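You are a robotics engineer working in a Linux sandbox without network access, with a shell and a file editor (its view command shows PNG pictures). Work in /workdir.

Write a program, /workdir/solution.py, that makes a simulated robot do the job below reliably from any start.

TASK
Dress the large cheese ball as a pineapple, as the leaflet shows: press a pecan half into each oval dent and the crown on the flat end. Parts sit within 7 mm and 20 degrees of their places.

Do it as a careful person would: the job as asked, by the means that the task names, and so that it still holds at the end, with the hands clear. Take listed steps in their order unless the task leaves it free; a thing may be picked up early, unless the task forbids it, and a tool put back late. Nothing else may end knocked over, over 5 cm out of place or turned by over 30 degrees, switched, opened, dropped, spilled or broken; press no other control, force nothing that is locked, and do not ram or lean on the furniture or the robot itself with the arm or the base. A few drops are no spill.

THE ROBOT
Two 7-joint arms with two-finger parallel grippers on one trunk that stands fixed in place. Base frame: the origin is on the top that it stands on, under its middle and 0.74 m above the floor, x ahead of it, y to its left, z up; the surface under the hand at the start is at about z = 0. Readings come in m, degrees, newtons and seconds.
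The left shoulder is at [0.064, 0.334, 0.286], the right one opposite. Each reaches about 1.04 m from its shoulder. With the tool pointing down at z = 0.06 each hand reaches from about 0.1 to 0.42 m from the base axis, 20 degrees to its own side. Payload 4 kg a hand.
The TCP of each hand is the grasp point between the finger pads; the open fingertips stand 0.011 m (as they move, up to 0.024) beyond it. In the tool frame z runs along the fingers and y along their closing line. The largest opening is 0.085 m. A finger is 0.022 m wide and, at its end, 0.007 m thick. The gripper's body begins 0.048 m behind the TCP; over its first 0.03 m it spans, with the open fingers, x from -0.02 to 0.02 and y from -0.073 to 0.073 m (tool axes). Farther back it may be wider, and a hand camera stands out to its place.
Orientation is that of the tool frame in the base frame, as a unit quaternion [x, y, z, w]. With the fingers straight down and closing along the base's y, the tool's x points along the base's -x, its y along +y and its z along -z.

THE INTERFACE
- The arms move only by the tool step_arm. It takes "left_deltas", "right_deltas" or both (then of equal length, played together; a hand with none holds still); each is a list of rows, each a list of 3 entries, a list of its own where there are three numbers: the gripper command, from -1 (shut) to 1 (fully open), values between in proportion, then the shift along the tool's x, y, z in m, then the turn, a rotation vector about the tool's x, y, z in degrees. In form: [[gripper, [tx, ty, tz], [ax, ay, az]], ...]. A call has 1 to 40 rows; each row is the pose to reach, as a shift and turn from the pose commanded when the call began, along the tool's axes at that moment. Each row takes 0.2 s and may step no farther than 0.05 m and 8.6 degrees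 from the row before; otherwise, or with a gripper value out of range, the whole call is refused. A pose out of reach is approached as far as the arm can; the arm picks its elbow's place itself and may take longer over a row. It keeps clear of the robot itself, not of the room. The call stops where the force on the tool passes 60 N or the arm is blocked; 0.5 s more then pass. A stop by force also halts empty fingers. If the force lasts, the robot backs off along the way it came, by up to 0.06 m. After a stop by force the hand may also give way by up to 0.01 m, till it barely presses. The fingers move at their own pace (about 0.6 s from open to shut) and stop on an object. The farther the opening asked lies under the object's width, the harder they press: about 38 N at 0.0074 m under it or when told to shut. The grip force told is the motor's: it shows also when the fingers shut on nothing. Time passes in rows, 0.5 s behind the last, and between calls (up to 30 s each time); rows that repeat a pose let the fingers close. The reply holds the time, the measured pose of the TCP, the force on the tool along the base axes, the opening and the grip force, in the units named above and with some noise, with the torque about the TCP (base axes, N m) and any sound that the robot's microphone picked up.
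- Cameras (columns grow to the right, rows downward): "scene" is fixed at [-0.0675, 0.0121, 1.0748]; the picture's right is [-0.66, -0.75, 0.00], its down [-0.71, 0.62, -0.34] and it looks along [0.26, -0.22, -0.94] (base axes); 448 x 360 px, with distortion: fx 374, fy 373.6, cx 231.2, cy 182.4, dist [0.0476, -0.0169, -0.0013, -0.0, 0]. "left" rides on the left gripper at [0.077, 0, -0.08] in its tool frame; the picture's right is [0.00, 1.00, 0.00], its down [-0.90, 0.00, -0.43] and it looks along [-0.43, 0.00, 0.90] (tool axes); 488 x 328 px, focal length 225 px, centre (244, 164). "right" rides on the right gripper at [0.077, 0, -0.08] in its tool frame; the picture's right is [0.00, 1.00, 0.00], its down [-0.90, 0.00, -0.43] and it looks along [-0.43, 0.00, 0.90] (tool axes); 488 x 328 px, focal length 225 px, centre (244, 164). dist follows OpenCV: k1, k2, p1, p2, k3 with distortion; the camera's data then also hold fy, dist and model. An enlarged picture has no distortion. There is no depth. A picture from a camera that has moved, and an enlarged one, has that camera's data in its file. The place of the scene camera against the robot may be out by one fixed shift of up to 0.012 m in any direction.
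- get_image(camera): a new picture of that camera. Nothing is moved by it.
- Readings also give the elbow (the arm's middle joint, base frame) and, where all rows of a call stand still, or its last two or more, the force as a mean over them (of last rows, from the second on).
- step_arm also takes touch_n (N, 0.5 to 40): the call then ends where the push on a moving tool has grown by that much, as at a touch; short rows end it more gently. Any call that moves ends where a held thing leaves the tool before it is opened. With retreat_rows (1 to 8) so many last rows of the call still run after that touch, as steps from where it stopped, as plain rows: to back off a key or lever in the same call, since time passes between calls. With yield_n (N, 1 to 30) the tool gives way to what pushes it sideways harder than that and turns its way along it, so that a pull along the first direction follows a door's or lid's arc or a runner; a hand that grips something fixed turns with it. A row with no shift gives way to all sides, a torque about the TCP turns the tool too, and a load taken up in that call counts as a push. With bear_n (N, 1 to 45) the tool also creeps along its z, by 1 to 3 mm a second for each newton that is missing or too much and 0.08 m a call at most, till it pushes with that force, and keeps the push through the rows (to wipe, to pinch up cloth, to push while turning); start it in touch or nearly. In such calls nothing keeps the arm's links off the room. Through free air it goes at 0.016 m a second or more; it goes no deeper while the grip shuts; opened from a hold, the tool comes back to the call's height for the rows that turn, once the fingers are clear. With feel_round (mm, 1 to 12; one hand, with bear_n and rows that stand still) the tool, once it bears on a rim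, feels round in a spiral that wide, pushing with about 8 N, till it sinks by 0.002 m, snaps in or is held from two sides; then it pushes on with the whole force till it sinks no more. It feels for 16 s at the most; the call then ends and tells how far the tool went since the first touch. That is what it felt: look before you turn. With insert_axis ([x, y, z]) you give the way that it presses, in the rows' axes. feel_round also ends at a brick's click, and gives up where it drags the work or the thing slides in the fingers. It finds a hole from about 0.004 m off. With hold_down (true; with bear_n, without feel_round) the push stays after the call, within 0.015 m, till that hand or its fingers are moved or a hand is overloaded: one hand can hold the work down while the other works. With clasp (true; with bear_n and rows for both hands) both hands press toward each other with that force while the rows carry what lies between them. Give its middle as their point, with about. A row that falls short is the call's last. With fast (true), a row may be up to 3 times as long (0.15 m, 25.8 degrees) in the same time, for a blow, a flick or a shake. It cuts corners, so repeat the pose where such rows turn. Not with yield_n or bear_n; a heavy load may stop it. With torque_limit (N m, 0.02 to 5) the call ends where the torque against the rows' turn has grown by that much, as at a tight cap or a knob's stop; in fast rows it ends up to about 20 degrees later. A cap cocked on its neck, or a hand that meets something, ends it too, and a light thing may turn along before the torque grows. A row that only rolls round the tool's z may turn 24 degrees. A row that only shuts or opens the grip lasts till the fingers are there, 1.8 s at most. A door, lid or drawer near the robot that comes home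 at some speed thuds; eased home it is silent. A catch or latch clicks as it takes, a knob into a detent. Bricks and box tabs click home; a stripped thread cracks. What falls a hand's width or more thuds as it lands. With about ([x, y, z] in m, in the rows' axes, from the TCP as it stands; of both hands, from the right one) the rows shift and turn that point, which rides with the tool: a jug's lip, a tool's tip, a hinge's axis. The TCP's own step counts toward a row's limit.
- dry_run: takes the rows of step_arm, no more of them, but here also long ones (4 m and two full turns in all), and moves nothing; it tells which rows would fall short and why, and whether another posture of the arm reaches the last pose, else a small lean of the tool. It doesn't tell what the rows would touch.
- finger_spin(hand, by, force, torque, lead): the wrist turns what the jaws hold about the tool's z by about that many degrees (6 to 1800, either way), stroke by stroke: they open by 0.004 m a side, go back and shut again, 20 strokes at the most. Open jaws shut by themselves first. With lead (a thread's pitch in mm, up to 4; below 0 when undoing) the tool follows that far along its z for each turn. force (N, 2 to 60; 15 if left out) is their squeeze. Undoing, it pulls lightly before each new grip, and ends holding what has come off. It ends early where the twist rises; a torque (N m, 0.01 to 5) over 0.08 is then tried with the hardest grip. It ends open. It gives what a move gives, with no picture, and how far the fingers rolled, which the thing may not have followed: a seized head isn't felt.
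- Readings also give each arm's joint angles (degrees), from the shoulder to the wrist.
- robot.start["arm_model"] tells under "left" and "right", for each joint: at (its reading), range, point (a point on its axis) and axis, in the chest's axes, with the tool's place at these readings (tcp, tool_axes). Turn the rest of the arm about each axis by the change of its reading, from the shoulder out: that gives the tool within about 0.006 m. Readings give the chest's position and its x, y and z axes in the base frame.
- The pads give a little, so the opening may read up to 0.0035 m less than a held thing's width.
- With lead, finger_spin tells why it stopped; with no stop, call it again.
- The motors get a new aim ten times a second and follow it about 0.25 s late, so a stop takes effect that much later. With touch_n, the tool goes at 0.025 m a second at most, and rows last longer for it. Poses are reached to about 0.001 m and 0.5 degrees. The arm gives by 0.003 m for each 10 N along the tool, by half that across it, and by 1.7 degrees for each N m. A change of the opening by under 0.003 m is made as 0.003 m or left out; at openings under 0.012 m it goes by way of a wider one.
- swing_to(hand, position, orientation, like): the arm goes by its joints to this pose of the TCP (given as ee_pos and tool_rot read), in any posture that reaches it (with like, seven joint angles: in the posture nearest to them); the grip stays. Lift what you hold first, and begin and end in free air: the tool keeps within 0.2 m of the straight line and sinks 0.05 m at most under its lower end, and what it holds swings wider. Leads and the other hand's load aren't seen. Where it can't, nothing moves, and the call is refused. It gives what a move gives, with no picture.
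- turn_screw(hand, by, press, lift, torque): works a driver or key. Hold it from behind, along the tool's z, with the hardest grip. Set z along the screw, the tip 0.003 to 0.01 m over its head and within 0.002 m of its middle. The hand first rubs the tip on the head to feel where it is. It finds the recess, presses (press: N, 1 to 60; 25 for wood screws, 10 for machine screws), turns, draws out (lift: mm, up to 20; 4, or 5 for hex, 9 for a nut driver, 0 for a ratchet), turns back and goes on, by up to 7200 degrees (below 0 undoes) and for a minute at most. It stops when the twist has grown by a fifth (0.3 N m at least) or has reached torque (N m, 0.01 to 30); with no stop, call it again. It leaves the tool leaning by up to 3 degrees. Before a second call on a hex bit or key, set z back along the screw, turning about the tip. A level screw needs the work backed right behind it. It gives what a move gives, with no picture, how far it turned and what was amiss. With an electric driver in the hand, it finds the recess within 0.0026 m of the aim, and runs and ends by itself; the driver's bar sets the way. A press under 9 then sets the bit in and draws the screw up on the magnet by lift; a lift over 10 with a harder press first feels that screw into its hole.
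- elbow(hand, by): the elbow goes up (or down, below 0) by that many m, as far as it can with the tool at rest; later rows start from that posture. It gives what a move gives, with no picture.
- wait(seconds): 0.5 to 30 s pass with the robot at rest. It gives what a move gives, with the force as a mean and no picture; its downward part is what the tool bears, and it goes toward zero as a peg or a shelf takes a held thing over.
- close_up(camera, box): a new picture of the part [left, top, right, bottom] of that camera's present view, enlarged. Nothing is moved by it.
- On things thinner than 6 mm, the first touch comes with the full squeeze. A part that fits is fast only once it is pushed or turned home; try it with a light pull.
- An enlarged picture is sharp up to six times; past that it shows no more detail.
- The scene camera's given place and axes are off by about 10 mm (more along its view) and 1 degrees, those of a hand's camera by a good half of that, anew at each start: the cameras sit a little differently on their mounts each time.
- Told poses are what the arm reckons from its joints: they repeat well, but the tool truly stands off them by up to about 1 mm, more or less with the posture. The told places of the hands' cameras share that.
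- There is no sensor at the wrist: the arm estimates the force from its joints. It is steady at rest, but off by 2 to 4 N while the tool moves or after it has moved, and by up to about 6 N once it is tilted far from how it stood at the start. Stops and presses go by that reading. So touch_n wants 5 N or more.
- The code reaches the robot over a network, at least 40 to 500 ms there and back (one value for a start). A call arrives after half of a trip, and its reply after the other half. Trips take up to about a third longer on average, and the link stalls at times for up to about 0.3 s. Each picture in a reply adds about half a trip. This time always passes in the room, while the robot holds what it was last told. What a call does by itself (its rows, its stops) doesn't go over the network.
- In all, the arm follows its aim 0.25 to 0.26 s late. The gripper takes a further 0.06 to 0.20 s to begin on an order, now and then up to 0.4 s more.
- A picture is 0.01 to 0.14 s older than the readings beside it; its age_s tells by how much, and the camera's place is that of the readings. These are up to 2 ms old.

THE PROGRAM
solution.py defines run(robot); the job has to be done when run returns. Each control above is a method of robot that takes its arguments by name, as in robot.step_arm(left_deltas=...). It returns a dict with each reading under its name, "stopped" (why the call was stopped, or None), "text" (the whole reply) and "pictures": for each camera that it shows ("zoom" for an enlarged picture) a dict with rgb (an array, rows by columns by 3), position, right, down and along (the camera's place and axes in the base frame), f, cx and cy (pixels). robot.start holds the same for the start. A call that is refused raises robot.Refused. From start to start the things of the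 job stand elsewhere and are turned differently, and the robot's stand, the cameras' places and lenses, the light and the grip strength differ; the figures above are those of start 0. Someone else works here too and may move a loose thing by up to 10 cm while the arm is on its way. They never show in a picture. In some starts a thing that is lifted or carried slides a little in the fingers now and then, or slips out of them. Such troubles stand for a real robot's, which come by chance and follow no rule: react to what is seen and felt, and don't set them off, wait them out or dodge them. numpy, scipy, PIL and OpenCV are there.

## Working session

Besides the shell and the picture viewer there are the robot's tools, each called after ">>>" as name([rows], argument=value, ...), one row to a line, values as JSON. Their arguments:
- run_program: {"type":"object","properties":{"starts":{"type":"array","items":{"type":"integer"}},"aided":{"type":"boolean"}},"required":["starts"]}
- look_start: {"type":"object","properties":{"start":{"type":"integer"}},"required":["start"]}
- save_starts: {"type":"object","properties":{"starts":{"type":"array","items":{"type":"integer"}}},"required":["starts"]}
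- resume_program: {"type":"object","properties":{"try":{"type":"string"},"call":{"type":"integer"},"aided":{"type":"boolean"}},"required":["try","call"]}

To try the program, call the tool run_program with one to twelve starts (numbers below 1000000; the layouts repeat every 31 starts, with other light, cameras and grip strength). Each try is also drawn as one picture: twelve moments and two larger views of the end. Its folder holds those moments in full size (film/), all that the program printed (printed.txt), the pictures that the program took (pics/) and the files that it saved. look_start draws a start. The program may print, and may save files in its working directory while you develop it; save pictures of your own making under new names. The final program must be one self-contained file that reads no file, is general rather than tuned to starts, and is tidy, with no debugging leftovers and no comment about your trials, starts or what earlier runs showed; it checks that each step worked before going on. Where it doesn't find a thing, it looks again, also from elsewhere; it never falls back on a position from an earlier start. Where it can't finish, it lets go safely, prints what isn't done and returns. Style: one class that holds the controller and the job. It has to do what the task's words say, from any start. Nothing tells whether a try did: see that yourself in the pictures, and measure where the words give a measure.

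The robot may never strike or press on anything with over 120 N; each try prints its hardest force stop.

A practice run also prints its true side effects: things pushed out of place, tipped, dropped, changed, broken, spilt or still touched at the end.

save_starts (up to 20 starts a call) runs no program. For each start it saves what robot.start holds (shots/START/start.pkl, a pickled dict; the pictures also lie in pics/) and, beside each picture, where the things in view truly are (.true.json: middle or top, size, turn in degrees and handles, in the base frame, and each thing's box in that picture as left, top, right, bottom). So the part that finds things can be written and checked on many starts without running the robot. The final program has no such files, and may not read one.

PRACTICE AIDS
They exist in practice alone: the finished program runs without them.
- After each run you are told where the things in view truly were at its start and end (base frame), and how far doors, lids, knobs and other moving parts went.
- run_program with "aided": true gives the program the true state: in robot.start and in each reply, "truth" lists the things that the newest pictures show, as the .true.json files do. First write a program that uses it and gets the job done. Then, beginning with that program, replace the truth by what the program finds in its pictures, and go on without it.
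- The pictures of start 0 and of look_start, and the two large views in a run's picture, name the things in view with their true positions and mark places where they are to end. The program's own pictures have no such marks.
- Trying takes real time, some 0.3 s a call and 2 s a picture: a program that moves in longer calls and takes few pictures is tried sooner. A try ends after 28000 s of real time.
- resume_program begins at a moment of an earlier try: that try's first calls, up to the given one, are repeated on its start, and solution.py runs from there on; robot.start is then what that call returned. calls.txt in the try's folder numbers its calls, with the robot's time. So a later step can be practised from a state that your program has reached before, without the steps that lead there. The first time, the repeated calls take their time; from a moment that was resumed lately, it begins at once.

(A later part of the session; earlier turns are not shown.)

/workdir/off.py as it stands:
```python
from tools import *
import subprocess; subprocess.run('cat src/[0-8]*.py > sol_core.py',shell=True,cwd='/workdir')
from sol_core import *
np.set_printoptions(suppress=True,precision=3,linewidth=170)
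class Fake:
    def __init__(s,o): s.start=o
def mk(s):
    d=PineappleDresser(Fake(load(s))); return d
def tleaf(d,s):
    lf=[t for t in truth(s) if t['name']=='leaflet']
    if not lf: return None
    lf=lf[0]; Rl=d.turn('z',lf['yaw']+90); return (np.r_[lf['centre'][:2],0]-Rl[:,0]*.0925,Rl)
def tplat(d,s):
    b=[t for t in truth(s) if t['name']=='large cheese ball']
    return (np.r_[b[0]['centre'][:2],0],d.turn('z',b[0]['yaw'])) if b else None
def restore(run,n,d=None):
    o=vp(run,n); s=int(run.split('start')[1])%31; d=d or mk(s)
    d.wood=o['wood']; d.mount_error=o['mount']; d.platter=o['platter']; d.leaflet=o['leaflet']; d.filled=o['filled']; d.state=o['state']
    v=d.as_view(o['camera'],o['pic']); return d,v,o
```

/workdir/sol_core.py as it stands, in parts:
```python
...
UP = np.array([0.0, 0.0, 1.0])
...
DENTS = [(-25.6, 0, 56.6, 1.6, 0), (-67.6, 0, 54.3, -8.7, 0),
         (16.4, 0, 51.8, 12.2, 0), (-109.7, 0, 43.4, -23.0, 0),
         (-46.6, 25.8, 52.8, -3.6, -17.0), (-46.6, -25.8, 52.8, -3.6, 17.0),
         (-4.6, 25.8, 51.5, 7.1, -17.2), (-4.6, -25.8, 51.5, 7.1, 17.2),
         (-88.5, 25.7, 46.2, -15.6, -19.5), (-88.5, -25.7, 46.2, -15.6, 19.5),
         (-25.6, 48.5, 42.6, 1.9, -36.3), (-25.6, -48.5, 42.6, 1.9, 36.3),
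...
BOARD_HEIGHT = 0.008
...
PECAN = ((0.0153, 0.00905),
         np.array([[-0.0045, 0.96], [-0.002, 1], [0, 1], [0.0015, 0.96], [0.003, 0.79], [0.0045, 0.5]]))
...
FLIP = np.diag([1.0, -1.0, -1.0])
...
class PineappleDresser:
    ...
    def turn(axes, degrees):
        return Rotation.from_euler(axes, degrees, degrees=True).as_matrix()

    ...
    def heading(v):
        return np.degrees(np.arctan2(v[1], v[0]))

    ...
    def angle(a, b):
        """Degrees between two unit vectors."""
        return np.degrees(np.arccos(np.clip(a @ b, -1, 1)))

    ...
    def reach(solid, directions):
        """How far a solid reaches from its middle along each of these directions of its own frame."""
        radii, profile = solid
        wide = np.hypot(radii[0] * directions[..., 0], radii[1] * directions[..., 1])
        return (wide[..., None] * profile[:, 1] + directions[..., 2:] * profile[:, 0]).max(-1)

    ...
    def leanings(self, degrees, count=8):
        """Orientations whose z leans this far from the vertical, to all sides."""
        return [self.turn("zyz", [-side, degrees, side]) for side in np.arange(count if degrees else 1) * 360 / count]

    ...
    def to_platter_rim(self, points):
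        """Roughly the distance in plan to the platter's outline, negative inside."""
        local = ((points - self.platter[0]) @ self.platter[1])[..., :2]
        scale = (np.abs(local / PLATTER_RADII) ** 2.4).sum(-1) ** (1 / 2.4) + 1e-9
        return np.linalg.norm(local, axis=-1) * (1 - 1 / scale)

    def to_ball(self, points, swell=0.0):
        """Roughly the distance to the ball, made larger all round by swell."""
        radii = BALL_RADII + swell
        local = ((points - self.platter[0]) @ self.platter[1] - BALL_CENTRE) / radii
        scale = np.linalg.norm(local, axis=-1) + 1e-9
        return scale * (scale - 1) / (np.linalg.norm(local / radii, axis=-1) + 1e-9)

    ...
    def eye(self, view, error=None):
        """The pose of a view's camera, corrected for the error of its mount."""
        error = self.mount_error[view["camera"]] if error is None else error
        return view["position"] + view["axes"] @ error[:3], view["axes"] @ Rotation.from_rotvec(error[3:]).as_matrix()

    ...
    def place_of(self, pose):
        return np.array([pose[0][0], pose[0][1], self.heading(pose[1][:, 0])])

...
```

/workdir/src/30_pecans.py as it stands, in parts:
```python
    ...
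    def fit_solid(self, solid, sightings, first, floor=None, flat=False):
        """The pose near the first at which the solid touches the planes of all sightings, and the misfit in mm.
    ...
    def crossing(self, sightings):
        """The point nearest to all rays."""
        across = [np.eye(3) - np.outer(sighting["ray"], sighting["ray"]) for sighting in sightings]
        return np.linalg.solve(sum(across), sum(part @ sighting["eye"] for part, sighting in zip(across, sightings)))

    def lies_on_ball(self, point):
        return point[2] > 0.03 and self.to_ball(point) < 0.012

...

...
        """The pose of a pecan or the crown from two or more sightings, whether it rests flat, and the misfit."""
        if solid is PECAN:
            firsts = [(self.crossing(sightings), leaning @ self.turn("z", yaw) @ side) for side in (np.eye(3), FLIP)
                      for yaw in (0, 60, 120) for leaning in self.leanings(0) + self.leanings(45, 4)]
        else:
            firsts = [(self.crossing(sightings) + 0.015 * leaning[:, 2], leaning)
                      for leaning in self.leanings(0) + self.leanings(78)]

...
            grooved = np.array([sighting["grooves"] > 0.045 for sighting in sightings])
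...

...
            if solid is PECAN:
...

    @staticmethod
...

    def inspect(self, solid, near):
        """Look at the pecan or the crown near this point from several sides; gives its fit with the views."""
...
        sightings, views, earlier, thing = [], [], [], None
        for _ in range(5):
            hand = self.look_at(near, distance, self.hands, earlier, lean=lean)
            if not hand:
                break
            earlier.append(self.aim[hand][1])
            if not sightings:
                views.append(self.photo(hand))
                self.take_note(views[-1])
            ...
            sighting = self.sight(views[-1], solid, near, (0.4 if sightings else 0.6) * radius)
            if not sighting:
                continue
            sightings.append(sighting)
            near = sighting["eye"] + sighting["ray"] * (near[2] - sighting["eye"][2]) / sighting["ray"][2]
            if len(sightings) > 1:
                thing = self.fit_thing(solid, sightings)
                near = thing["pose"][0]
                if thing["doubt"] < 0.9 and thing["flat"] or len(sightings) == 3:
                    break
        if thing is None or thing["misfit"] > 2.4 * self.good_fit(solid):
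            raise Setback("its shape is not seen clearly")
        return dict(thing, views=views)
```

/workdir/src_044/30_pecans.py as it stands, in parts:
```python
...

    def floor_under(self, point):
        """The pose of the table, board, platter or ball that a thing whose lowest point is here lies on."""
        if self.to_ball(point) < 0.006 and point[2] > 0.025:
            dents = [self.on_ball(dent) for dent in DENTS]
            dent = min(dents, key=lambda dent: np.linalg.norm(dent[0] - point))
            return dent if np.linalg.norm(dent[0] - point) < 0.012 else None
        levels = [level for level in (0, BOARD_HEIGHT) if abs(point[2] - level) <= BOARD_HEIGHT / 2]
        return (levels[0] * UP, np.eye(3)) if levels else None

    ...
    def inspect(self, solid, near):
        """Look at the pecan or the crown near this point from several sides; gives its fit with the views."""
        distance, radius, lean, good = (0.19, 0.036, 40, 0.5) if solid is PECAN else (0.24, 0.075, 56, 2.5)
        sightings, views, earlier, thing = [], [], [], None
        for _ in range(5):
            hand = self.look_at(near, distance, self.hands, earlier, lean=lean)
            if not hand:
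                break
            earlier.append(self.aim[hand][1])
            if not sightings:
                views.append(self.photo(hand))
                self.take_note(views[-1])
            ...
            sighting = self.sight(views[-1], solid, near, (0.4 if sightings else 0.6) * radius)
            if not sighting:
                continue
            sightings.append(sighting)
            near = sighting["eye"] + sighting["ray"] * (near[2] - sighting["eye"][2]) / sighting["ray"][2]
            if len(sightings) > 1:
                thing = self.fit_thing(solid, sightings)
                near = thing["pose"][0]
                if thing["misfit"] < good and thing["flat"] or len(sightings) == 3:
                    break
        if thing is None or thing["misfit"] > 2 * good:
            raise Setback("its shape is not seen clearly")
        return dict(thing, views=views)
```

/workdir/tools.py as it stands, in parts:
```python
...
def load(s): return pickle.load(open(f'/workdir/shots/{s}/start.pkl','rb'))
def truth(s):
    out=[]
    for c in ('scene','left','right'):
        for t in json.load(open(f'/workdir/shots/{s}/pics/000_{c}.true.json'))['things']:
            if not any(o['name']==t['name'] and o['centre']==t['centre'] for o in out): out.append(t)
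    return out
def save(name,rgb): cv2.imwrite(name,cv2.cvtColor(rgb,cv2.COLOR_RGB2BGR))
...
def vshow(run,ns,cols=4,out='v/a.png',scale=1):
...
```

View /workdir/v/a.png

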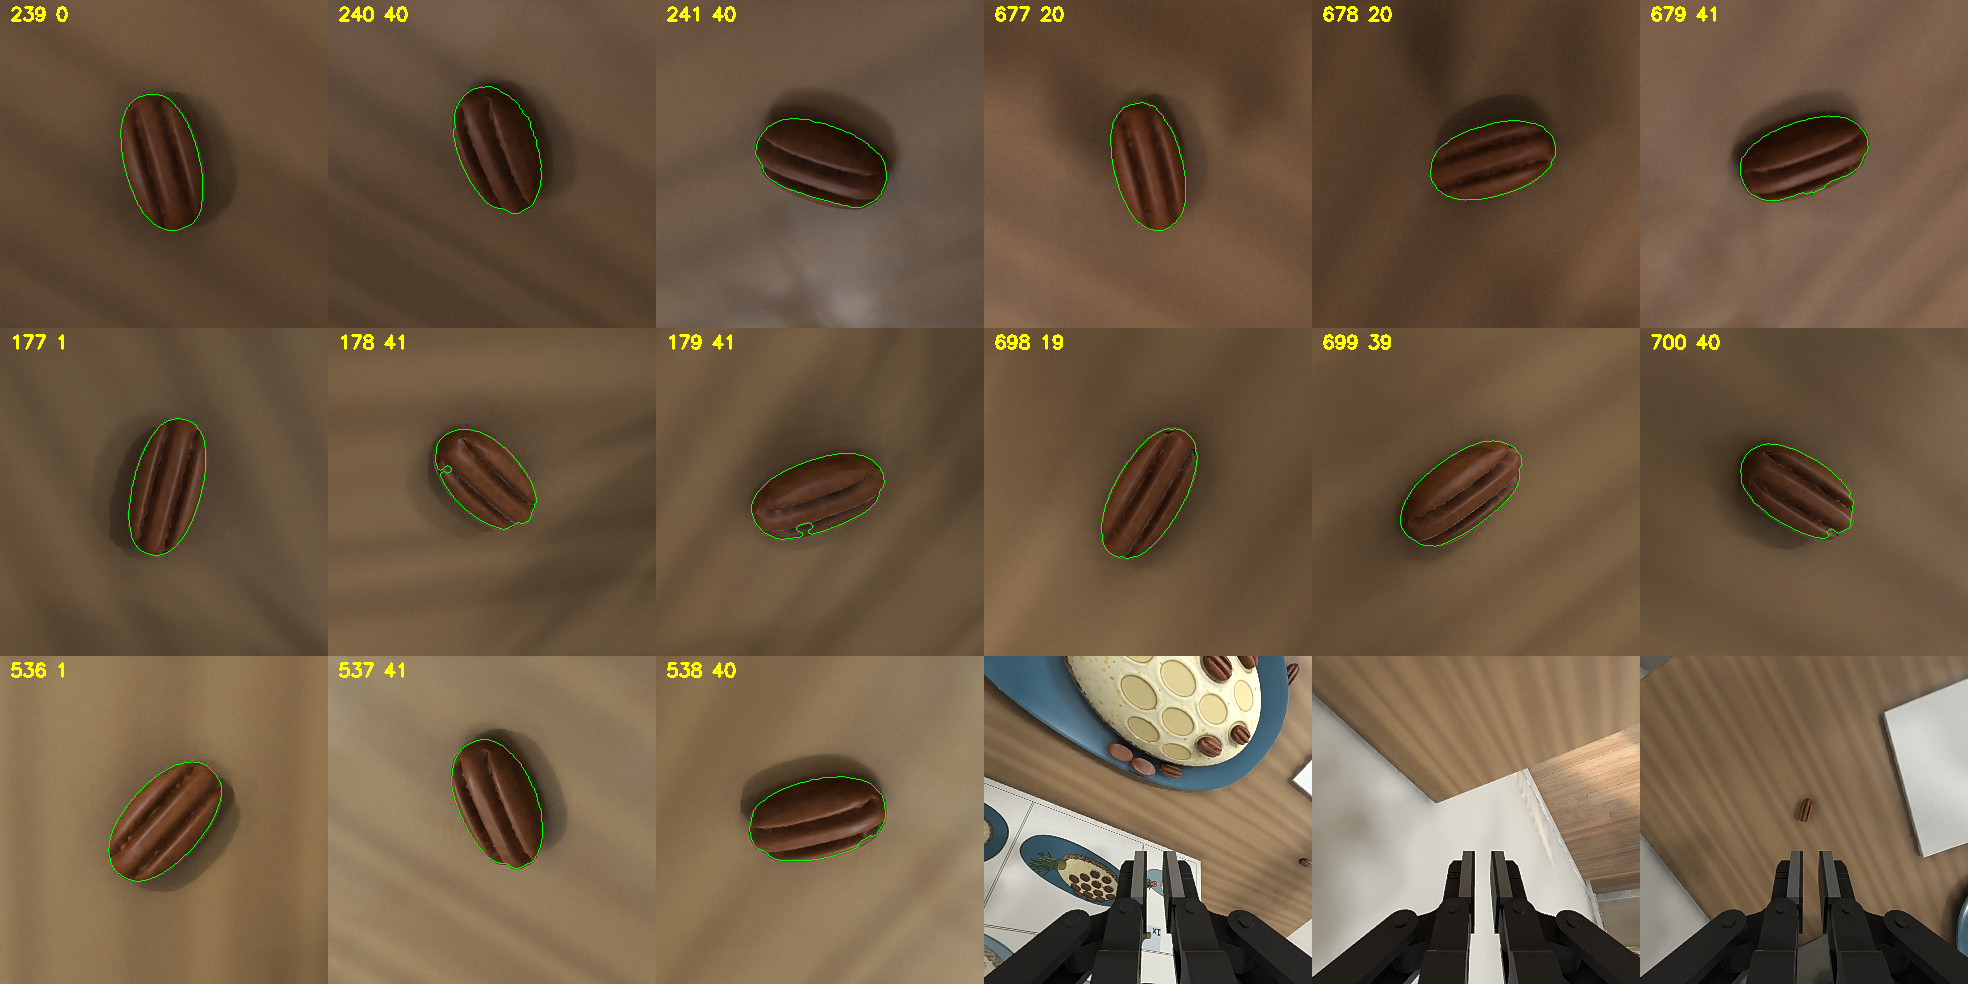

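```bash
cd /workdir; python3 - <<'E'
p='src/30_pecans.py'; s=open(p).read()
a=s.index('    def floor_under'); b=s.index('    def inspect')
s=s[:a]+'''    def lies_on_ball(self, point):
        return point[2] > 0.03 and self.to_ball(point) < 0.012

    def floors_under(self, point):
        """The poses of what a thing at this point may rest on: a dent, or else table, board or platter."""
        if self.lies_on_ball(point):
            return [dent for dent in map(self.on_ball, DENTS) if np.linalg.norm(dent[0] - point) < 0.013]
        return [(level * UP, np.eye(3)) for level in (0, BOARD_HEIGHT)]

    def fit_thing(self, solid, sightings):
        """The pose of a pecan or the crown from two or more sightings, whether it rests flat, and the misfit."""
        if solid is PECAN:
            firsts = [(self.crossing(sightings), leaning @ self.turn("z", yaw) @ side) for side in (np.eye(3), FLIP)
                      for yaw in (0, 60, 120) for leaning in self.leanings(0) + self.leanings(45, 4)]
        else:
            firsts = [(self.crossing(sightings) + 0.015 * leaning[:, 2], leaning)
                      for leaning in self.leanings(0) + self.leanings(78)]

        def fit(first, floor=None, flat=False):
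            pose, misfit = self.fit_solid(solid, sightings, first, floor, flat)
            facing = np.array([-sighting["ray"] @ pose[1][:, 2] for sighting in sightings])
            grooved = np.array([sighting["grooves"] > 0.045 for sighting in sightings])
            wrong_side = (solid is PECAN) * np.where(grooved, facing < 0, facing > 0.5).sum()
            odd = 0 if flat else 0.35 if floor else 0.55
            sunk = max(0, self.reach(solid, -UP @ pose[1]) - pose[0][2]) * (solid is PECAN)
            return {"solid": solid, "pose": pose, "flat": flat, "misfit": misfit, "sightings": sightings,
                    "doubt": misfit / self.good_fit(solid) + 0.6 * wrong_side + odd + 200 * sunk}

        fits = [min(map(fit, firsts), key=lambda thing: thing["doubt"])]
        place, axes = fits[0]["pose"]
        for floor in self.floors_under(place):
            level = floor[1] @ self.turn("z", self.heading(axes[:, 0] @ floor[1]))
            fits.append(fit((place, level), floor, True))
            if solid is PECAN:
                fits += [fit((place, level @ FLIP), floor, True), fit((place, axes), floor)]
        return min(fits, key=lambda thing: thing["doubt"])

    @staticmethod
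    def good_fit(solid):
        """The misfit in mm that is usual for a true pose."""
        return 0.5 if solid is PECAN else 2.5

'''+s[b:]
s=s.replace('''        distance, radius, lean, good = (0.19, 0.036, 40, 0.5) if solid is PECAN else (0.24, 0.075, 56, 2.5)
''','''        distance, radius, lean = (0.19, 0.036, 40) if solid is PECAN else (0.24, 0.075, 56)
''')
s=s.replace('''thing["misfit"] < good and thing["flat"] or''','''thing["doubt"] < 0.9 and thing["flat"] or''').replace('''thing["misfit"] > 2 * good:''','''thing["misfit"] > 2.4 * self.good_fit(solid):''')
open(p,'w').write(s)
p='src/40_handling.py'; s=open(p).read()
s=s.replace('''    def lies_on_ball(self, point):
        return point[2] > 0.03 and self.to_ball(point) < 0.012

''','')
open(p,'w').write(s)
E
cat > t.py <<'E'
from off import *
import sys
d=mk(0); rows=[]
for run,n,S,t,d.platter,d.leaflet in pickle.load(open('v/insp.pkl','rb'))[int(sys.argv[1])::2]:
  for k in range(2,len(S)+1):
    th=d.fit_thing(PECAN,S[:k]); p,R=th['pose']
    if th['flat'] and th['doubt']<.9: break
  rows.append((t['tilt'],th['flat'],d.angle(R[:,2],UP),th['misfit'],th['doubt'],k,n,*((p-t['centre'])*1e3),(d.heading(R[:,0])-t['yaw']+90)%180-90))
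np.save(f'v/fl{sys.argv[1]}.npy',rows)
E
python3 t.py 0 & (sleep 1; python3 t.py 1); wait; cat > t2.py <<'E'
from off import *
rows=np.r_[np.load('v/fl0.npy'),np.load('v/fl1.npy')]; flat=(rows[:,0]<4)|(rows[:,0]>176); bad=flat&((rows[:,1]==0)|(np.abs(rows[:,0]-rows[:,2])>20))
print(flat.sum(),'flat; misjudged',bad.sum(),'3 views',(rows[flat,5]==3).mean()); print(rows[bad].round(2)); print('leaning'); print(rows[~flat].round(2))
print(np.percentile(np.abs(rows[flat&~bad,7:]),[50,90,99,100],axis=0))
E
python3 t2.py
```

```text
351 flat; misjudged 4 3 views 0.150997150997151
[[ 180.      1.      0.39    0.49    1.58    3.    214.      0.05   -0.59    0.3     0.2 ]
 [ 180.      0.     13.43    0.39    1.73    3.   1739.      0.28   -1.88    1.46    0.69]
 [   0.      0.     11.32    0.25    0.84    2.     27.     -0.6    -1.37    1.12    0.71]
 [   0.      0.     10.87    0.29    0.93    2.    191.     -0.04   -0.68    1.11    0.82]]
leaning
[[ 164.      1.    179.85    0.82    1.64    3.    757.      1.16   -1.2    -1.21   -0.89]
 [ 164.      1.    179.9     0.47    0.93    2.    616.      0.52   -0.1    -1.34   -0.56]
 [ 164.      1.    179.96    0.37    0.75    2.    626.     -0.05    0.22   -1.34    0.64]
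 [ 168.      1.    179.97    0.27    0.54    2.    715.      1.12   -0.41   -1.43   -0.11]
 [   7.      0.     11.35    0.3     0.94    2.    851.      0.77   -0.82    1.15    0.48]
 [ 163.      1.    179.97    0.39    0.78    2.   2419.      0.2    -1.4    -1.43    0.76]
 [  31.      0.     29.97    0.44    1.22    3.     29.      0.12    0.04   -0.1     0.41]
 [  90.      0.     94.36    0.57    1.56    3.    407.     -1.59   -0.92   -0.33    0.5 ]
 [  90.      0.     91.57    0.35    1.09    3.   1199.      0.1    -0.64   -0.12   -0.49]
 [ 166.      0.    171.2     0.32    1.79    3.    988.      0.21   -0.31   -1.23    0.78]
 [  40.      0.     33.58    0.35    1.05    3.     37.      0.02   -0.92   -0.29   -0.99]
 [ 150.      1.    179.94    0.43    0.87    2.    285.     -0.67   -2.06   -2.41    1.27]
 [ 151.      1.    179.91    0.37    0.74    2.    621.      0.07   -0.26   -2.34   -0.57]
 [ 151.      0.    145.24    0.33    1.02    3.    639.     -0.19   -0.29   -0.16   -1.63]
 [ 160.      1.    179.86    0.45    0.89    2.   1988.      0.35   -1.34   -1.29    0.49]
 [ 160.      1.    179.9     0.54    1.07    3.   2151.     -0.3    -0.58   -1.17   -1.06]
 [ 163.      1.    179.95    0.37    0.75    2.   2424.      0.58   -1.34   -1.39    0.81]
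 [ 158.      1.    179.91    0.36    1.32    2.   3396.      1.47   -0.63   -1.34   -0.36]
 [  45.      0.     37.97    0.34    1.64    3.    141.     -0.49   -0.52   -0.13    0.28]
 [ 167.      0.    159.81    0.48    1.52    3.    868.     -0.27   -0.09   -0.14   -0.7 ]
 [  90.      0.     90.      0.34    1.11    3.   1120.     -0.31   -1.64   -0.39   -0.78]]
[[0.42  0.463 0.499 0.326]
 [0.914 1.226 0.635 0.861]
 [1.359 1.641 0.823 3.677]
 [1.505 2.156 1.27  5.084]]
```

```bash
cd /workdir; cat > t.py <<'E'
from off import *
seen=set()
for s in (0,1,2,7):
    d=mk(s)
    for f in sorted(glob.glob(f'runs/044_start{s}/v*.pkl'),key=lambda f:int(f.split('/v')[-1][:-4]))[::2]:
        o=pickle.load(open(f,'rb')); b=[t for t in o['truth'] or [] if t['name']=='large cheese ball']
        if not b: continue
        d.platter=(np.r_[b[0]['centre'][:2],0],d.turn('z',b[0]['yaw']))
        for t in o['truth']:
            c=np.array(t['centre'])
            if t['name'] in('pecan half','pineapple crown') and d.to_platter_rim(c)<.008 and c[2]<(.035 if t['name'][1]=='e' else .08):
                key=(s,*np.round(c*250))
                if key in seen: continue
                seen.add(key); print(s,f.split('/v')[-1][:-4],t['name'][:5],((c-d.platter[0])@d.platter[1]*1e3).round(),'rim %.0f ball %.0f'%(1e3*d.to_platter_rim(c),1e3*d.to_ball(c)),'yaw',round((t['yaw']-b[0]['yaw']+90)%180-90),'tilt',t['tilt'])
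print([t for t in truth(0) if t['name'] not in('pecan half',)])
E
python3 t.py | cut -c1-1800
```

```text
0 161 pecan [-56.  85.  15.] rim -14 ball 19 yaw -4 tilt 150
0 607 pecan [  7. -84.  14.] rim -16 ball 20 yaw -11 tilt 164
0 667 pecan [-25.  85.  14.] rim -15 ball 17 yaw 9 tilt 158
0 827 pecan [-54.  86.  15.] rim -13 ball 20 yaw 2 tilt 150
0 827 pecan [  7. -81.  13.] rim -19 ball 17 yaw -6 tilt 179
0 827 pecan [-88.  71.  13.] rim -25 ball 12 yaw 13 tilt 7
0 963 pecan [-140.  -76.    5.] rim 4 ball 41 yaw -88 tilt 0
0 1007 pecan [-24.  84.  14.] rim -16 ball 16 yaw 7 tilt 162
0 1839 pecan [-57.  82.  14.] rim -17 ball 16 yaw 8 tilt 159
0 1839 pecan [-26.  79.  13.] rim -21 ball 11 yaw 2 tilt 180
0 1839 pecan [  6. -81.  13.] rim -19 ball 17 yaw -6 tilt 179
0 1839 pecan [-87.  71.  13.] rim -25 ball 12 yaw 12 tilt 7
0 2415 pecan [-105.  -70.   14.] rim -20 ball 18 yaw -24 tilt 163
0 3393 pecan [-71. -80.  14.] rim -17 ball 16 yaw -13 tilt 158
0 3393 pecan [-54.  80.  14.] rim -20 ball 13 yaw 3 tilt 169
0 3411 pecan [-54.  79.  13.] rim -21 ball 12 yaw -1 tilt 173
0 3411 pecan [-25.  79.  13.] rim -21 ball 11 yaw 2 tilt 180
0 3411 pecan [-72.  76.  25.] rim -23 ball 14 yaw 11 tilt 84
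0 3427 pecan [-104.  -69.   14.] rim -21 ball 17 yaw -27 tilt 166
0 3427 pecan [-116.   66.   15.] rim -20 ball 19 yaw 32 tilt 154
0 3427 pinea [122. -21.  36.] rim -55 ball 48 yaw -88 tilt 97
0 3465 pecan [-71. -79.  14.] rim -19 ball 15 yaw -13 tilt 159
0 3465 pecan [-104.  -67.   14.] rim -24 ball 15 yaw -29 tilt 169
0 3465 pecan [-115.   67.   15.] rim -19 ball 20 yaw 31 tilt 156
0 3465 pecan [-24.  80.  13.] rim -20 ball 12 yaw 1 tilt 180
0 3465 pecan [  6. -80.  13.] rim -20 ball 16 yaw -6 tilt 179
0 3465 pecan [-86.  72.  13.] rim -24 ball 12 yaw 12 tilt 7
0 3465 pecan [-70.  76.  25.] rim -23 ball 14 yaw 12 tilt 85
0 3465 pinea [122.   8.  35.] rim -58 ball 46 yaw -90 tilt 91
1 629 pecan [-156.  -23.   14.] rim -21 ball 21 yaw -80 tilt 157
1 983 pecan [-23. -96.  19.] rim -4 ball 29 yaw 10 tilt 166
1 1631 pinea [120.   1.  35.] rim -60 ball 44 yaw 88 tilt 91
1 1635 pinea [115.   2.  32.] rim -65 ball 40 yaw -54 tilt 79
1 1659 pecan [-108.   68.   14.] rim -21 ball 17 yaw 11 tilt 160
1 1659 pecan [-110.  -69.   15.] rim -19 ball 19 yaw -39 tilt 158
1 1659 pinea [115.   3.  32.] rim -65 ball 40 yaw -53 tilt 79
7 843 pecan [-81.  89.  18.] rim -5 ball 28 yaw 12 tilt 167
7 2331 pinea [101.   1.  51.] rim -79 ball 35 yaw -66 tilt 60
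[{'name': 'large cheese ball', 'centre': [0.361, -0.223, 0.029], 'size': [0.36, 0.2, 0.057], 'yaw': -92.0, 'tilt': 0, 'foot_top_z': [0.0, 0.057], 'box': [152, 115, 256, 201]}, {'name': 'pineapple crown', 'centre': [0.498, -0.497, 0.05], 'size': [0.054, 0.054, 0.1], 'yaw': 180.0, 'tilt': 0, 'foot_top_z': [0.0, 0.1], 'box': [232, 59, 253, 85]}, {'name': 'pecan board', 'centre': [0.344, -0.548, 0.004], 'size': [0.19, 0.16, 0.008], 'yaw': -99.0, 'tilt': 0, 'foot_top_z': [0.0, 0.008], 'box': [247, 71, 304, 133]}, {'name': 'leaflet', 'centre': [0.636, -0.21, 0.133], 'size': [0.42, 0.193, 0.265], 'yaw': -90.0, 'tilt': 0, 'foot_top_z': [0.0, 0.265], 'box': [64, -4, 216, 161]}]
```

```bash
cd /workdir; grep -h -A9 -E "take .* tilt 6[0-9]" runs/044_start*/printed.txt | cut -c1-190 | head -70; grep -h -A3 -E "take .* w 0.0540" runs/044_start*/printed.txt | cut -c1-190 | head -60
```

```text
[4161 c2484 p818] take left cost 4.3 gap 0.0060 w 0.0181 tilt 65 clear 0.008 
[4164 c2485 p818] park right
    lifted dev [ 0.1 -0.1  0.3] F [-2.  -2.6  0.8] w 0.014 gf 21.0 
[4188 c2497 p819] put_down
[4204 c2504 p819]    at [0.5    0.1668 0.0795]
[4204 c2504 p819] === dent 12
[4204 c2504 p819] inspect pecan [0.5   0.12  0.006] hints 8
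[4217 c2511 p823]    -> [0.5007 0.1322 0.0044] yaw 90 tilt 0 flat True mis 0.32 [0.126 0.115 0.139] true ([0.5, 0.133, 0.005], 90.0, 0)
[4217 c2511 p823] take right cost 0.0 gap 0.0060 w 0.0181 tilt 0 clear 0.060 
[4220 c2512 p823] park left
--
[5430 c3031 p987] take right cost 4.3 gap 0.0060 w 0.0181 tilt 65 clear 0.007 
    lifted dev [-0.   0.1 -0.1] F [-4.1  3.8 -1.5] w 0.014 gf 21.7 
[5453 c3040 p988] put_down
[5472 c3050 p988]    at [0.5    0.0332 0.0795]
[5472 c3050 p988] === dent 13
[5472 c3050 p988] look_further False 5
[5472 c3050 p988] inspect pecan [0.5   0.08  0.006] hints 5
[5486 c3058 p992]    -> [0.5003 0.0637 0.0044] yaw 90 tilt 0 flat True mis 0.26 [0.155 0.188 0.1  ] true ([0.499, 0.065, 0.005], 90.0, 0)
[5486 c3058 p992] take left cost 0.0 gap 0.0060 w 0.0181 tilt 0 clear 0.055 
[5488 c3059 p992] park right
--
[10988 c5726 p1829] take left cost 4.3 gap 0.0060 w 0.0181 tilt 65 clear 0.008 
[10990 c5727 p1829] park right
    lifted dev [-0.5  0.4  0. ] F [-2.6  0.3 -0.2] w 0.0137 gf 20.9 
[11012 c5737 p1830] put_down
[11030 c5745 p1830]    at [ 0.1068 -0.16    0.0795]
[11030 c5745 p1830] === dent 2
[11030 c5745 p1830] inspect pecan [ 0.06  -0.16   0.006] hints 4
[11037 c5750 p1833]    -> [ 0.0704 -0.1624  0.0034] yaw -2 tilt 46 flat False mis 0.44 [0.156 0.175] true ([0.071, -0.16, 0.005], -2.0, 0)
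Setback: no grip fits the pecan.
recover dev [-0.4 -0.3 -0.3] F [-0.9  1.2  2.5] w 0.0241 gf 0.1 
--
[21905 c10904 p3467] take right cost 0.0 gap 0.0120 w 0.0540 tilt 61 clear 0.013 30
Setback: it is not under the hand.
recover dev [-0.2 -0.4  0.1] F [ 6.2 -4.  -2. ] w 0.0785 gf 0.2 
[21926 c10914 p3470] park right
Not done: no pecan sits in dents [1, 2, 3, 5, 8, 10, 11, 12, 13].
Not done: the crown does not sit on the flat end.
[21929 c10915 p3470] end real 23095.41130042076 cpu 1839.278662143
--
[4875 c2764 p775] take left cost 4.3 gap 0.0060 w 0.0181 tilt 65 clear 0.008 
[4878 c2765 p775] park right
    lifted dev [ 0.1 -0.1  0.3] F [ 2.9  1.8 -2.7] w 0.0149 gf 24.7 
[4900 c2774 p776] put_down
[4923 c2782 p776]    at [0.4132 0.     0.0795]
[4923 c2782 p776] === dent 6
[4923 c2782 p776] inspect pecan [0.46  0.    0.006] hints 6
[4935 c2789 p780]    -> [ 0.439  -0.0023  0.0044] yaw -166 tilt 38 flat False mis 0.19 [0.132 0.123 0.05 ] true ([0.44, -0.003, 0.004], 14.0, 3)
[4935 c2789 p780] take left cost 3.3 gap 0.0060 w 0.0306 tilt 38 clear 0.025 
    lifted dev [-0.1  0.3  0.2] F [ 0.  -1.5 -1.2] w 0.0268 gf 14.8 
--
[6193 c3523 p993] take left cost 4.3 gap 0.0060 w 0.0181 tilt 65 clear 0.008 
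    lifted dev [-0.3  0.2 -0.2] F [ 1.4  2.9 -1.9] w 0.0161 gf 17.0 
[6216 c3532 p994] put_down
[6233 c3539 p994]    at [0.5469 0.1531 0.0795]
[6233 c3539 p994] === dent 11
[6233 c3539 p994] look_further False 3
[6233 c3539 p994] inspect pecan [0.58  0.12  0.006] hints 3
[6242 c3544 p997]    -> [0.5716 0.1298 0.0045] yaw 135 tilt 0 flat True mis 0.32 [0.107 0.093] true ([0.571, 0.13, 0.005], 135.0, 0)
[6242 c3544 p997] take left cost 0.0 gap 0.0060 w 0.0181 tilt 0 clear 0.060 
    lifted dev [0.1 0.  0.2] F [0.2 2.9 0.3] w 0.0161 gf 16.6 
--
[305 c165 p50] take left cost 4.3 gap 0.0060 w 0.0181 tilt 65 clear 0.008 
    lifted dev [-0.6  0.1 -0. ] F [ 1.7 -1.4  0.5] w 0.0163 gf 16.7 
[320 c172 p51] put_down
[339 c180 p51]    at [ 0.18   -0.0068  0.0795]
[339 c180 p51] === dent 3
[339 c180 p51] inspect pecan [0.18  0.04  0.006] hints 9
[349 c185 p54]    -> [0.1842 0.0197 0.0046] yaw -72 tilt 0 flat True mis 0.31 [0.132 0.117] true ([0.184, 0.02, 0.005], 107.0, 0)
[748 c476 p182] take right cost 0.0 gap 0.0120 w 0.0540 tilt 30 clear 0.013 30
Setback: it is not under the hand.
recover dev [-0.6 -0.2 -0.9] F [ 1.7 -1.2 -0.8] w 0.0781 gf 0.1 
[756 c482 p184] === dent 1
--
[1771 c1055 p355] take right cost 0.0 gap 0.0120 w 0.0540 tilt 30 clear 0.013 30
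Setback: it is not under the hand.
recover dev [0.4 0.  0.3] F [ 1.1 -1.   1.3] w 0.0785 gf 0.0 
[1779 c1061 p357] === dent 4
--
[4030 c2418 p802] take right cost 0.0 gap 0.0120 w 0.0540 tilt 30 clear 0.013 30
    lifted dev [0.  0.1 0.2] F [-0.3 -0.8  1.1] w 0.0536 gf 32.8 
[4043 c2425 p803] put_down
[4066 c2432 p803]    at [0.1556 0.1119 0.1213]
--
[21670 c10751 p3415] take right cost 0.0 gap 0.0120 w 0.0540 tilt 45 clear 0.013 45
Setback: it is not under the hand.
recover dev [-0.4 -0.5 -0.3] F [-4.6 -0.7  0.6] w 0.0781 gf 0.1 
[21678 c10757 p3417] inspect crown [0.142 0.121 0.059] hints 4
--
[21688 c10763 p3420] take right cost 0.0 gap 0.0120 w 0.0540 tilt 45 clear 0.013 45
Setback: it is not under the hand.
recover dev [ 0.4  0.  -0.4] F [-4.3 -1.2 -0. ] w 0.0781 gf 0.1 
[21693 c10768 p3422] inspect crown [0.142 0.12  0.06 ] hints 4
--
[21699 c10773 p3425] take right cost 0.0 gap 0.0120 w 0.0540 tilt 31 clear 0.013 30
    lifted dev [ 0.2 -0.1  0.5] F [-0.5 -2.4  1.4] w 0.0533 gf 29.7 
[21738 c10795 p3426]    press right True lean 30 F0 1.7 10.3:0.0 7.2:-1.6 4.4:0.4 2.5:-0.7 2.5:-0.8 0.9:-1.4 0.2:0.1 -0.3:0.6 -0.5:3.6 -0.5:4.9 -0.6:4.9 -0.6:8.8
[21742 c10797 p3426] inspect crown [ 0.366 -0.333  0.057] hints 4
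--
[21754 c10804 p3430] take right cost 0.0 gap 0.0120 w 0.0540 tilt 48 clear 0.013 45
Setback: it is not under the hand.
recover dev [-0.8 -0.3  0.2] F [ 3.1 -4.2 -2. ] w 0.0788 gf 0.2 
[21767 c10813 p3433] inspect crown [ 0.346 -0.348  0.04 ] hints 6
--
[21782 c10821 p3437] take right cost 0.0 gap 0.0120 w 0.0540 tilt 40 clear 0.013 45
Setback: it is not under the hand.
recover dev [ 0.3  0.1 -0.2] F [ 3.1 -2.  -1.6] w 0.0788 gf 0.0 
[21792 c10828 p3440] inspect crown [ 0.347 -0.344  0.041] hints 6
--
[21805 c10836 p3444] take right cost 0.0 gap 0.0120 w 0.0540 tilt 42 clear 0.013 45
Setback: it is not under the hand.
recover dev [-0.3 -0.3  0.4] F [ 5.5 -2.7 -2.4] w 0.0788 gf 0.1 
[21815 c10843 p3447] inspect crown [ 0.347 -0.344  0.039] hints 6
--
[21837 c10858 p3455] take right cost 0.0 gap 0.0120 w 0.0540 tilt 46 clear 0.013 45
Setback: it is not under the hand.
recover dev [ 0.1 -0.2  0.1] F [ 3.4 -2.6 -2.5] w 0.0788 gf 0.2 
[21845 c10865 p3458] inspect crown [ 0.344 -0.348  0.039] hints 6
--
[21857 c10873 p3462] take right cost 0.0 gap 0.0120 w 0.0540 tilt 50 clear 0.009 45
    lifted dev [-0.2 -0.3  0.3] F [-2.4  1.8 -2.5] w 0.0515 gf 22.4 
[21892 c10895 p3463]    press right True lean 45 F0 0.7 10.5:0.0 7.2:-0.7 4.3:-0.7 3.4:0.2 2.3:0.6 1.5:-1.1 0.4:-0.4 -0.1:2.9 -0.7:1.7 -0.9:3.4 -1.6:4.2 -2.0:7.4 -2.0:8.3
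[21896 c10897 p3463] inspect crown [ 0.366 -0.333  0.057] hints 6
--
[21905 c10904 p3467] take right cost 0.0 gap 0.0120 w 0.0540 tilt 61 clear 0.013 30
Setback: it is not under the hand.
recover dev [-0.2 -0.4  0.1] F [ 6.2 -4.  -2. ] w 0.0785 gf 0.2 
[21926 c10914 p3470] park right
--
```

```bash
cd /workdir; grep -h -E "crown|press .* lean [3-9][0-9]" runs/044_start1/printed.txt | tail -22 | cut -c1-220; echo; grep -h -A12 -E "press .* lean [3-9][0-9]" runs/044_start7/printed.txt | cut -c1-220; grep -h -A4 -E "press .* lean [3-9][0-9]" runs/044_start0/printed.txt | cut -c1-220; cat > t.py <<'E'
from off import *
vshow('044_start0',[3425,3426,3427,3428,3463,3464],cols=3)
for n in (3426,3463,3464):
    d,v,o=restore('044_start0',n); print(d.place_of(d.platter),[(t['centre'],t['yaw'],t['tilt']) for t in o['truth'] if t['name'] in('large cheese ball','pineapple crown')])
E
python3 t.py
```

```text
[11100 c5625 p1626] inspect crown [ 0.476 -0.51   0.06 ] hints 2
[11142 c5648 p1630]    press right True lean 30 F0 -1.3 10.6:0.0 7.1:-0.7 5.5:4.4 4.8:6.2 4.6:4.1 4.5:7.1 4.6:8.7
[11145 c5650 p1630] inspect crown [ 0.374 -0.322  0.057] hints 3
[11189 c5677 p1634]    press right True lean 45 F0 -2.6 10.8:0.0 7.7:0.5 4.5:1.4 3.5:1.4 2.3:1.0 1.0:2.0 0.9:1.7 -0.1:2.4 -1.2:7.2 -1.8:3.6 -1.9:6.0 -1.9:6.1 -1.9:9.2
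[11193 c5679 p1634] inspect crown [ 0.374 -0.322  0.057] hints 3
Setback: no grip fits the crown.
[11199 c5684 p1637] inspect crown [ 0.376 -0.326  0.031] hints 4
[11249 c5716 p1642]    press right False lean 75 F0 -3.5 10.5:0.0 7.8:0.5 4.6:0.4 3.0:-0.1 2.1:-0.1 1.6:-0.6 0.2:-0.0 -0.7:0.5 -2.3:-0.1 -3.0:0.3 -4.5:0.3 -5.5:0.2 -6.2:-0.3 -6.8:0.5
[11252 c5718 p1642] inspect crown [ 0.374 -0.322  0.057] hints 4
[11279 c5734 p1649] inspect crown [ 0.376 -0.313  0.06 ] hints 3
[11329 c5764 p1654]    press right False lean 45 F0 -2.6 10.4:0.0 7.2:-0.1 4.2:0.6 3.4:0.8 2.1:1.0 2.1:1.0 0.2:1.3 -0.7:1.6 -1.6:1.7 -3.0:1.9 -3.0:1.9 -4.7:2.4 -5.6:2.2 -6.3:1.5
[11333 c5766 p1654] inspect crown [ 0.374 -0.322  0.057] hints 2
[11376 c5794 p1658]    press right True lean 45 F0 -2.0 10.8:0.0 7.7:0.0 4.7:0.4 3.5:-0.2 2.4:-0.3 1.3:-1.0 0.4:-1.0 -0.2:-0.7 -1.0:-0.9 -1.8:1.2 -2.5:2.3 -1.6:5.8 -1.6:7.3 -1.7:9.2
[11380 c5796 p1658] inspect crown [ 0.374 -0.322  0.057] hints 3
Setback: no grip fits the crown.
[11385 c5801 p1661] inspect crown [ 0.378 -0.327  0.029] hints 4
Setback: no grip fits the crown.
[11397 c5810 p1666] inspect crown [ 0.378 -0.328  0.03 ] hints 5
Setback: no grip fits the crown.
Not done: the crown does not sit on the flat end.

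[16790 c8017 p2330]    press right True lean 30 F0 0.1 9.6:0.0 7.1:0.8 4.1:1.0 3.1:0.7 1.7:1.6 1.6:1.7 0.2:1.1 -0.8:2.0 -0.8:6.0 -0.8:7.9 -1.0:11.6
[16794 c8019 p2330] inspect crown [ 0.344 -0.275  0.057] hints 2
[16803 c8026 p2334]    -> [ 0.3453 -0.2693  0.0532] yaw -88 tilt 57 flat False mis 1.71 [0.162 0.122 0.085] true ([0.344, -0.264, 0.051], -158.0, 60)
[16803 c8026 p2334] park right
Not done: no pecan sits in dents [11, 12, 13, 14].
[16809 c8028 p2334] end real 21302.328474521637 cpu 1151.068683619
[21738 c10795 p3426]    press right True lean 30 F0 1.7 10.3:0.0 7.2:-1.6 4.4:0.4 2.5:-0.7 2.5:-0.8 0.9:-1.4 0.2:0.1 -0.3:0.6 -0.5:3.6 -0.5:4.9 -0.6:4.9 -0.6:8.8
[21742 c10797 p3426] inspect crown [ 0.366 -0.333  0.057] hints 4
[21754 c10804 p3430]    -> [ 0.3463 -0.3476  0.0401] yaw -95 tilt 92 flat False mis 3.04 [0.099 0.048 0.102] true ([0.343, -0.34, 0.036], 173.0, 97)
[21754 c10804 p3430] take right cost 0.0 gap 0.0120 w 0.0540 tilt 48 clear 0.013 45
Setback: it is not under the hand.
--
[21892 c10895 p3463]    press right True lean 45 F0 0.7 10.5:0.0 7.2:-0.7 4.3:-0.7 3.4:0.2 2.3:0.6 1.5:-1.1 0.4:-0.4 -0.1:2.9 -0.7:1.7 -0.9:3.4 -1.6:4.2 -2.0:7.4 -2.0:8.3
[21896 c10897 p3463] inspect crown [ 0.366 -0.333  0.057] hints 6
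[21905 c10904 p3467]    -> [ 0.3636 -0.3521  0.0325] yaw -101 tilt 91 flat False mis 2.90 [0.148 0.121 0.147] true ([0.365, -0.344, 0.035], 169.0, 91)
[21905 c10904 p3467] take right cost 0.0 gap 0.0120 w 0.0540 tilt 61 clear 0.013 30
Setback: it is not under the hand.
[  0.383  -0.222 -98.652] [([0.383, -0.223, 0.029], -99.0, 0), ([0.14, 0.121, 0.05], 89.0, 0)]
[  0.383  -0.222 -98.652] [([0.383, -0.223, 0.029], -99.0, 0), ([0.343, -0.34, 0.036], 173.0, 97)]
[  0.383  -0.222 -98.652] [([0.38, -0.223, 0.029], -101.0, 0), ([0.365, -0.344, 0.035], 169.0, 91)]
```

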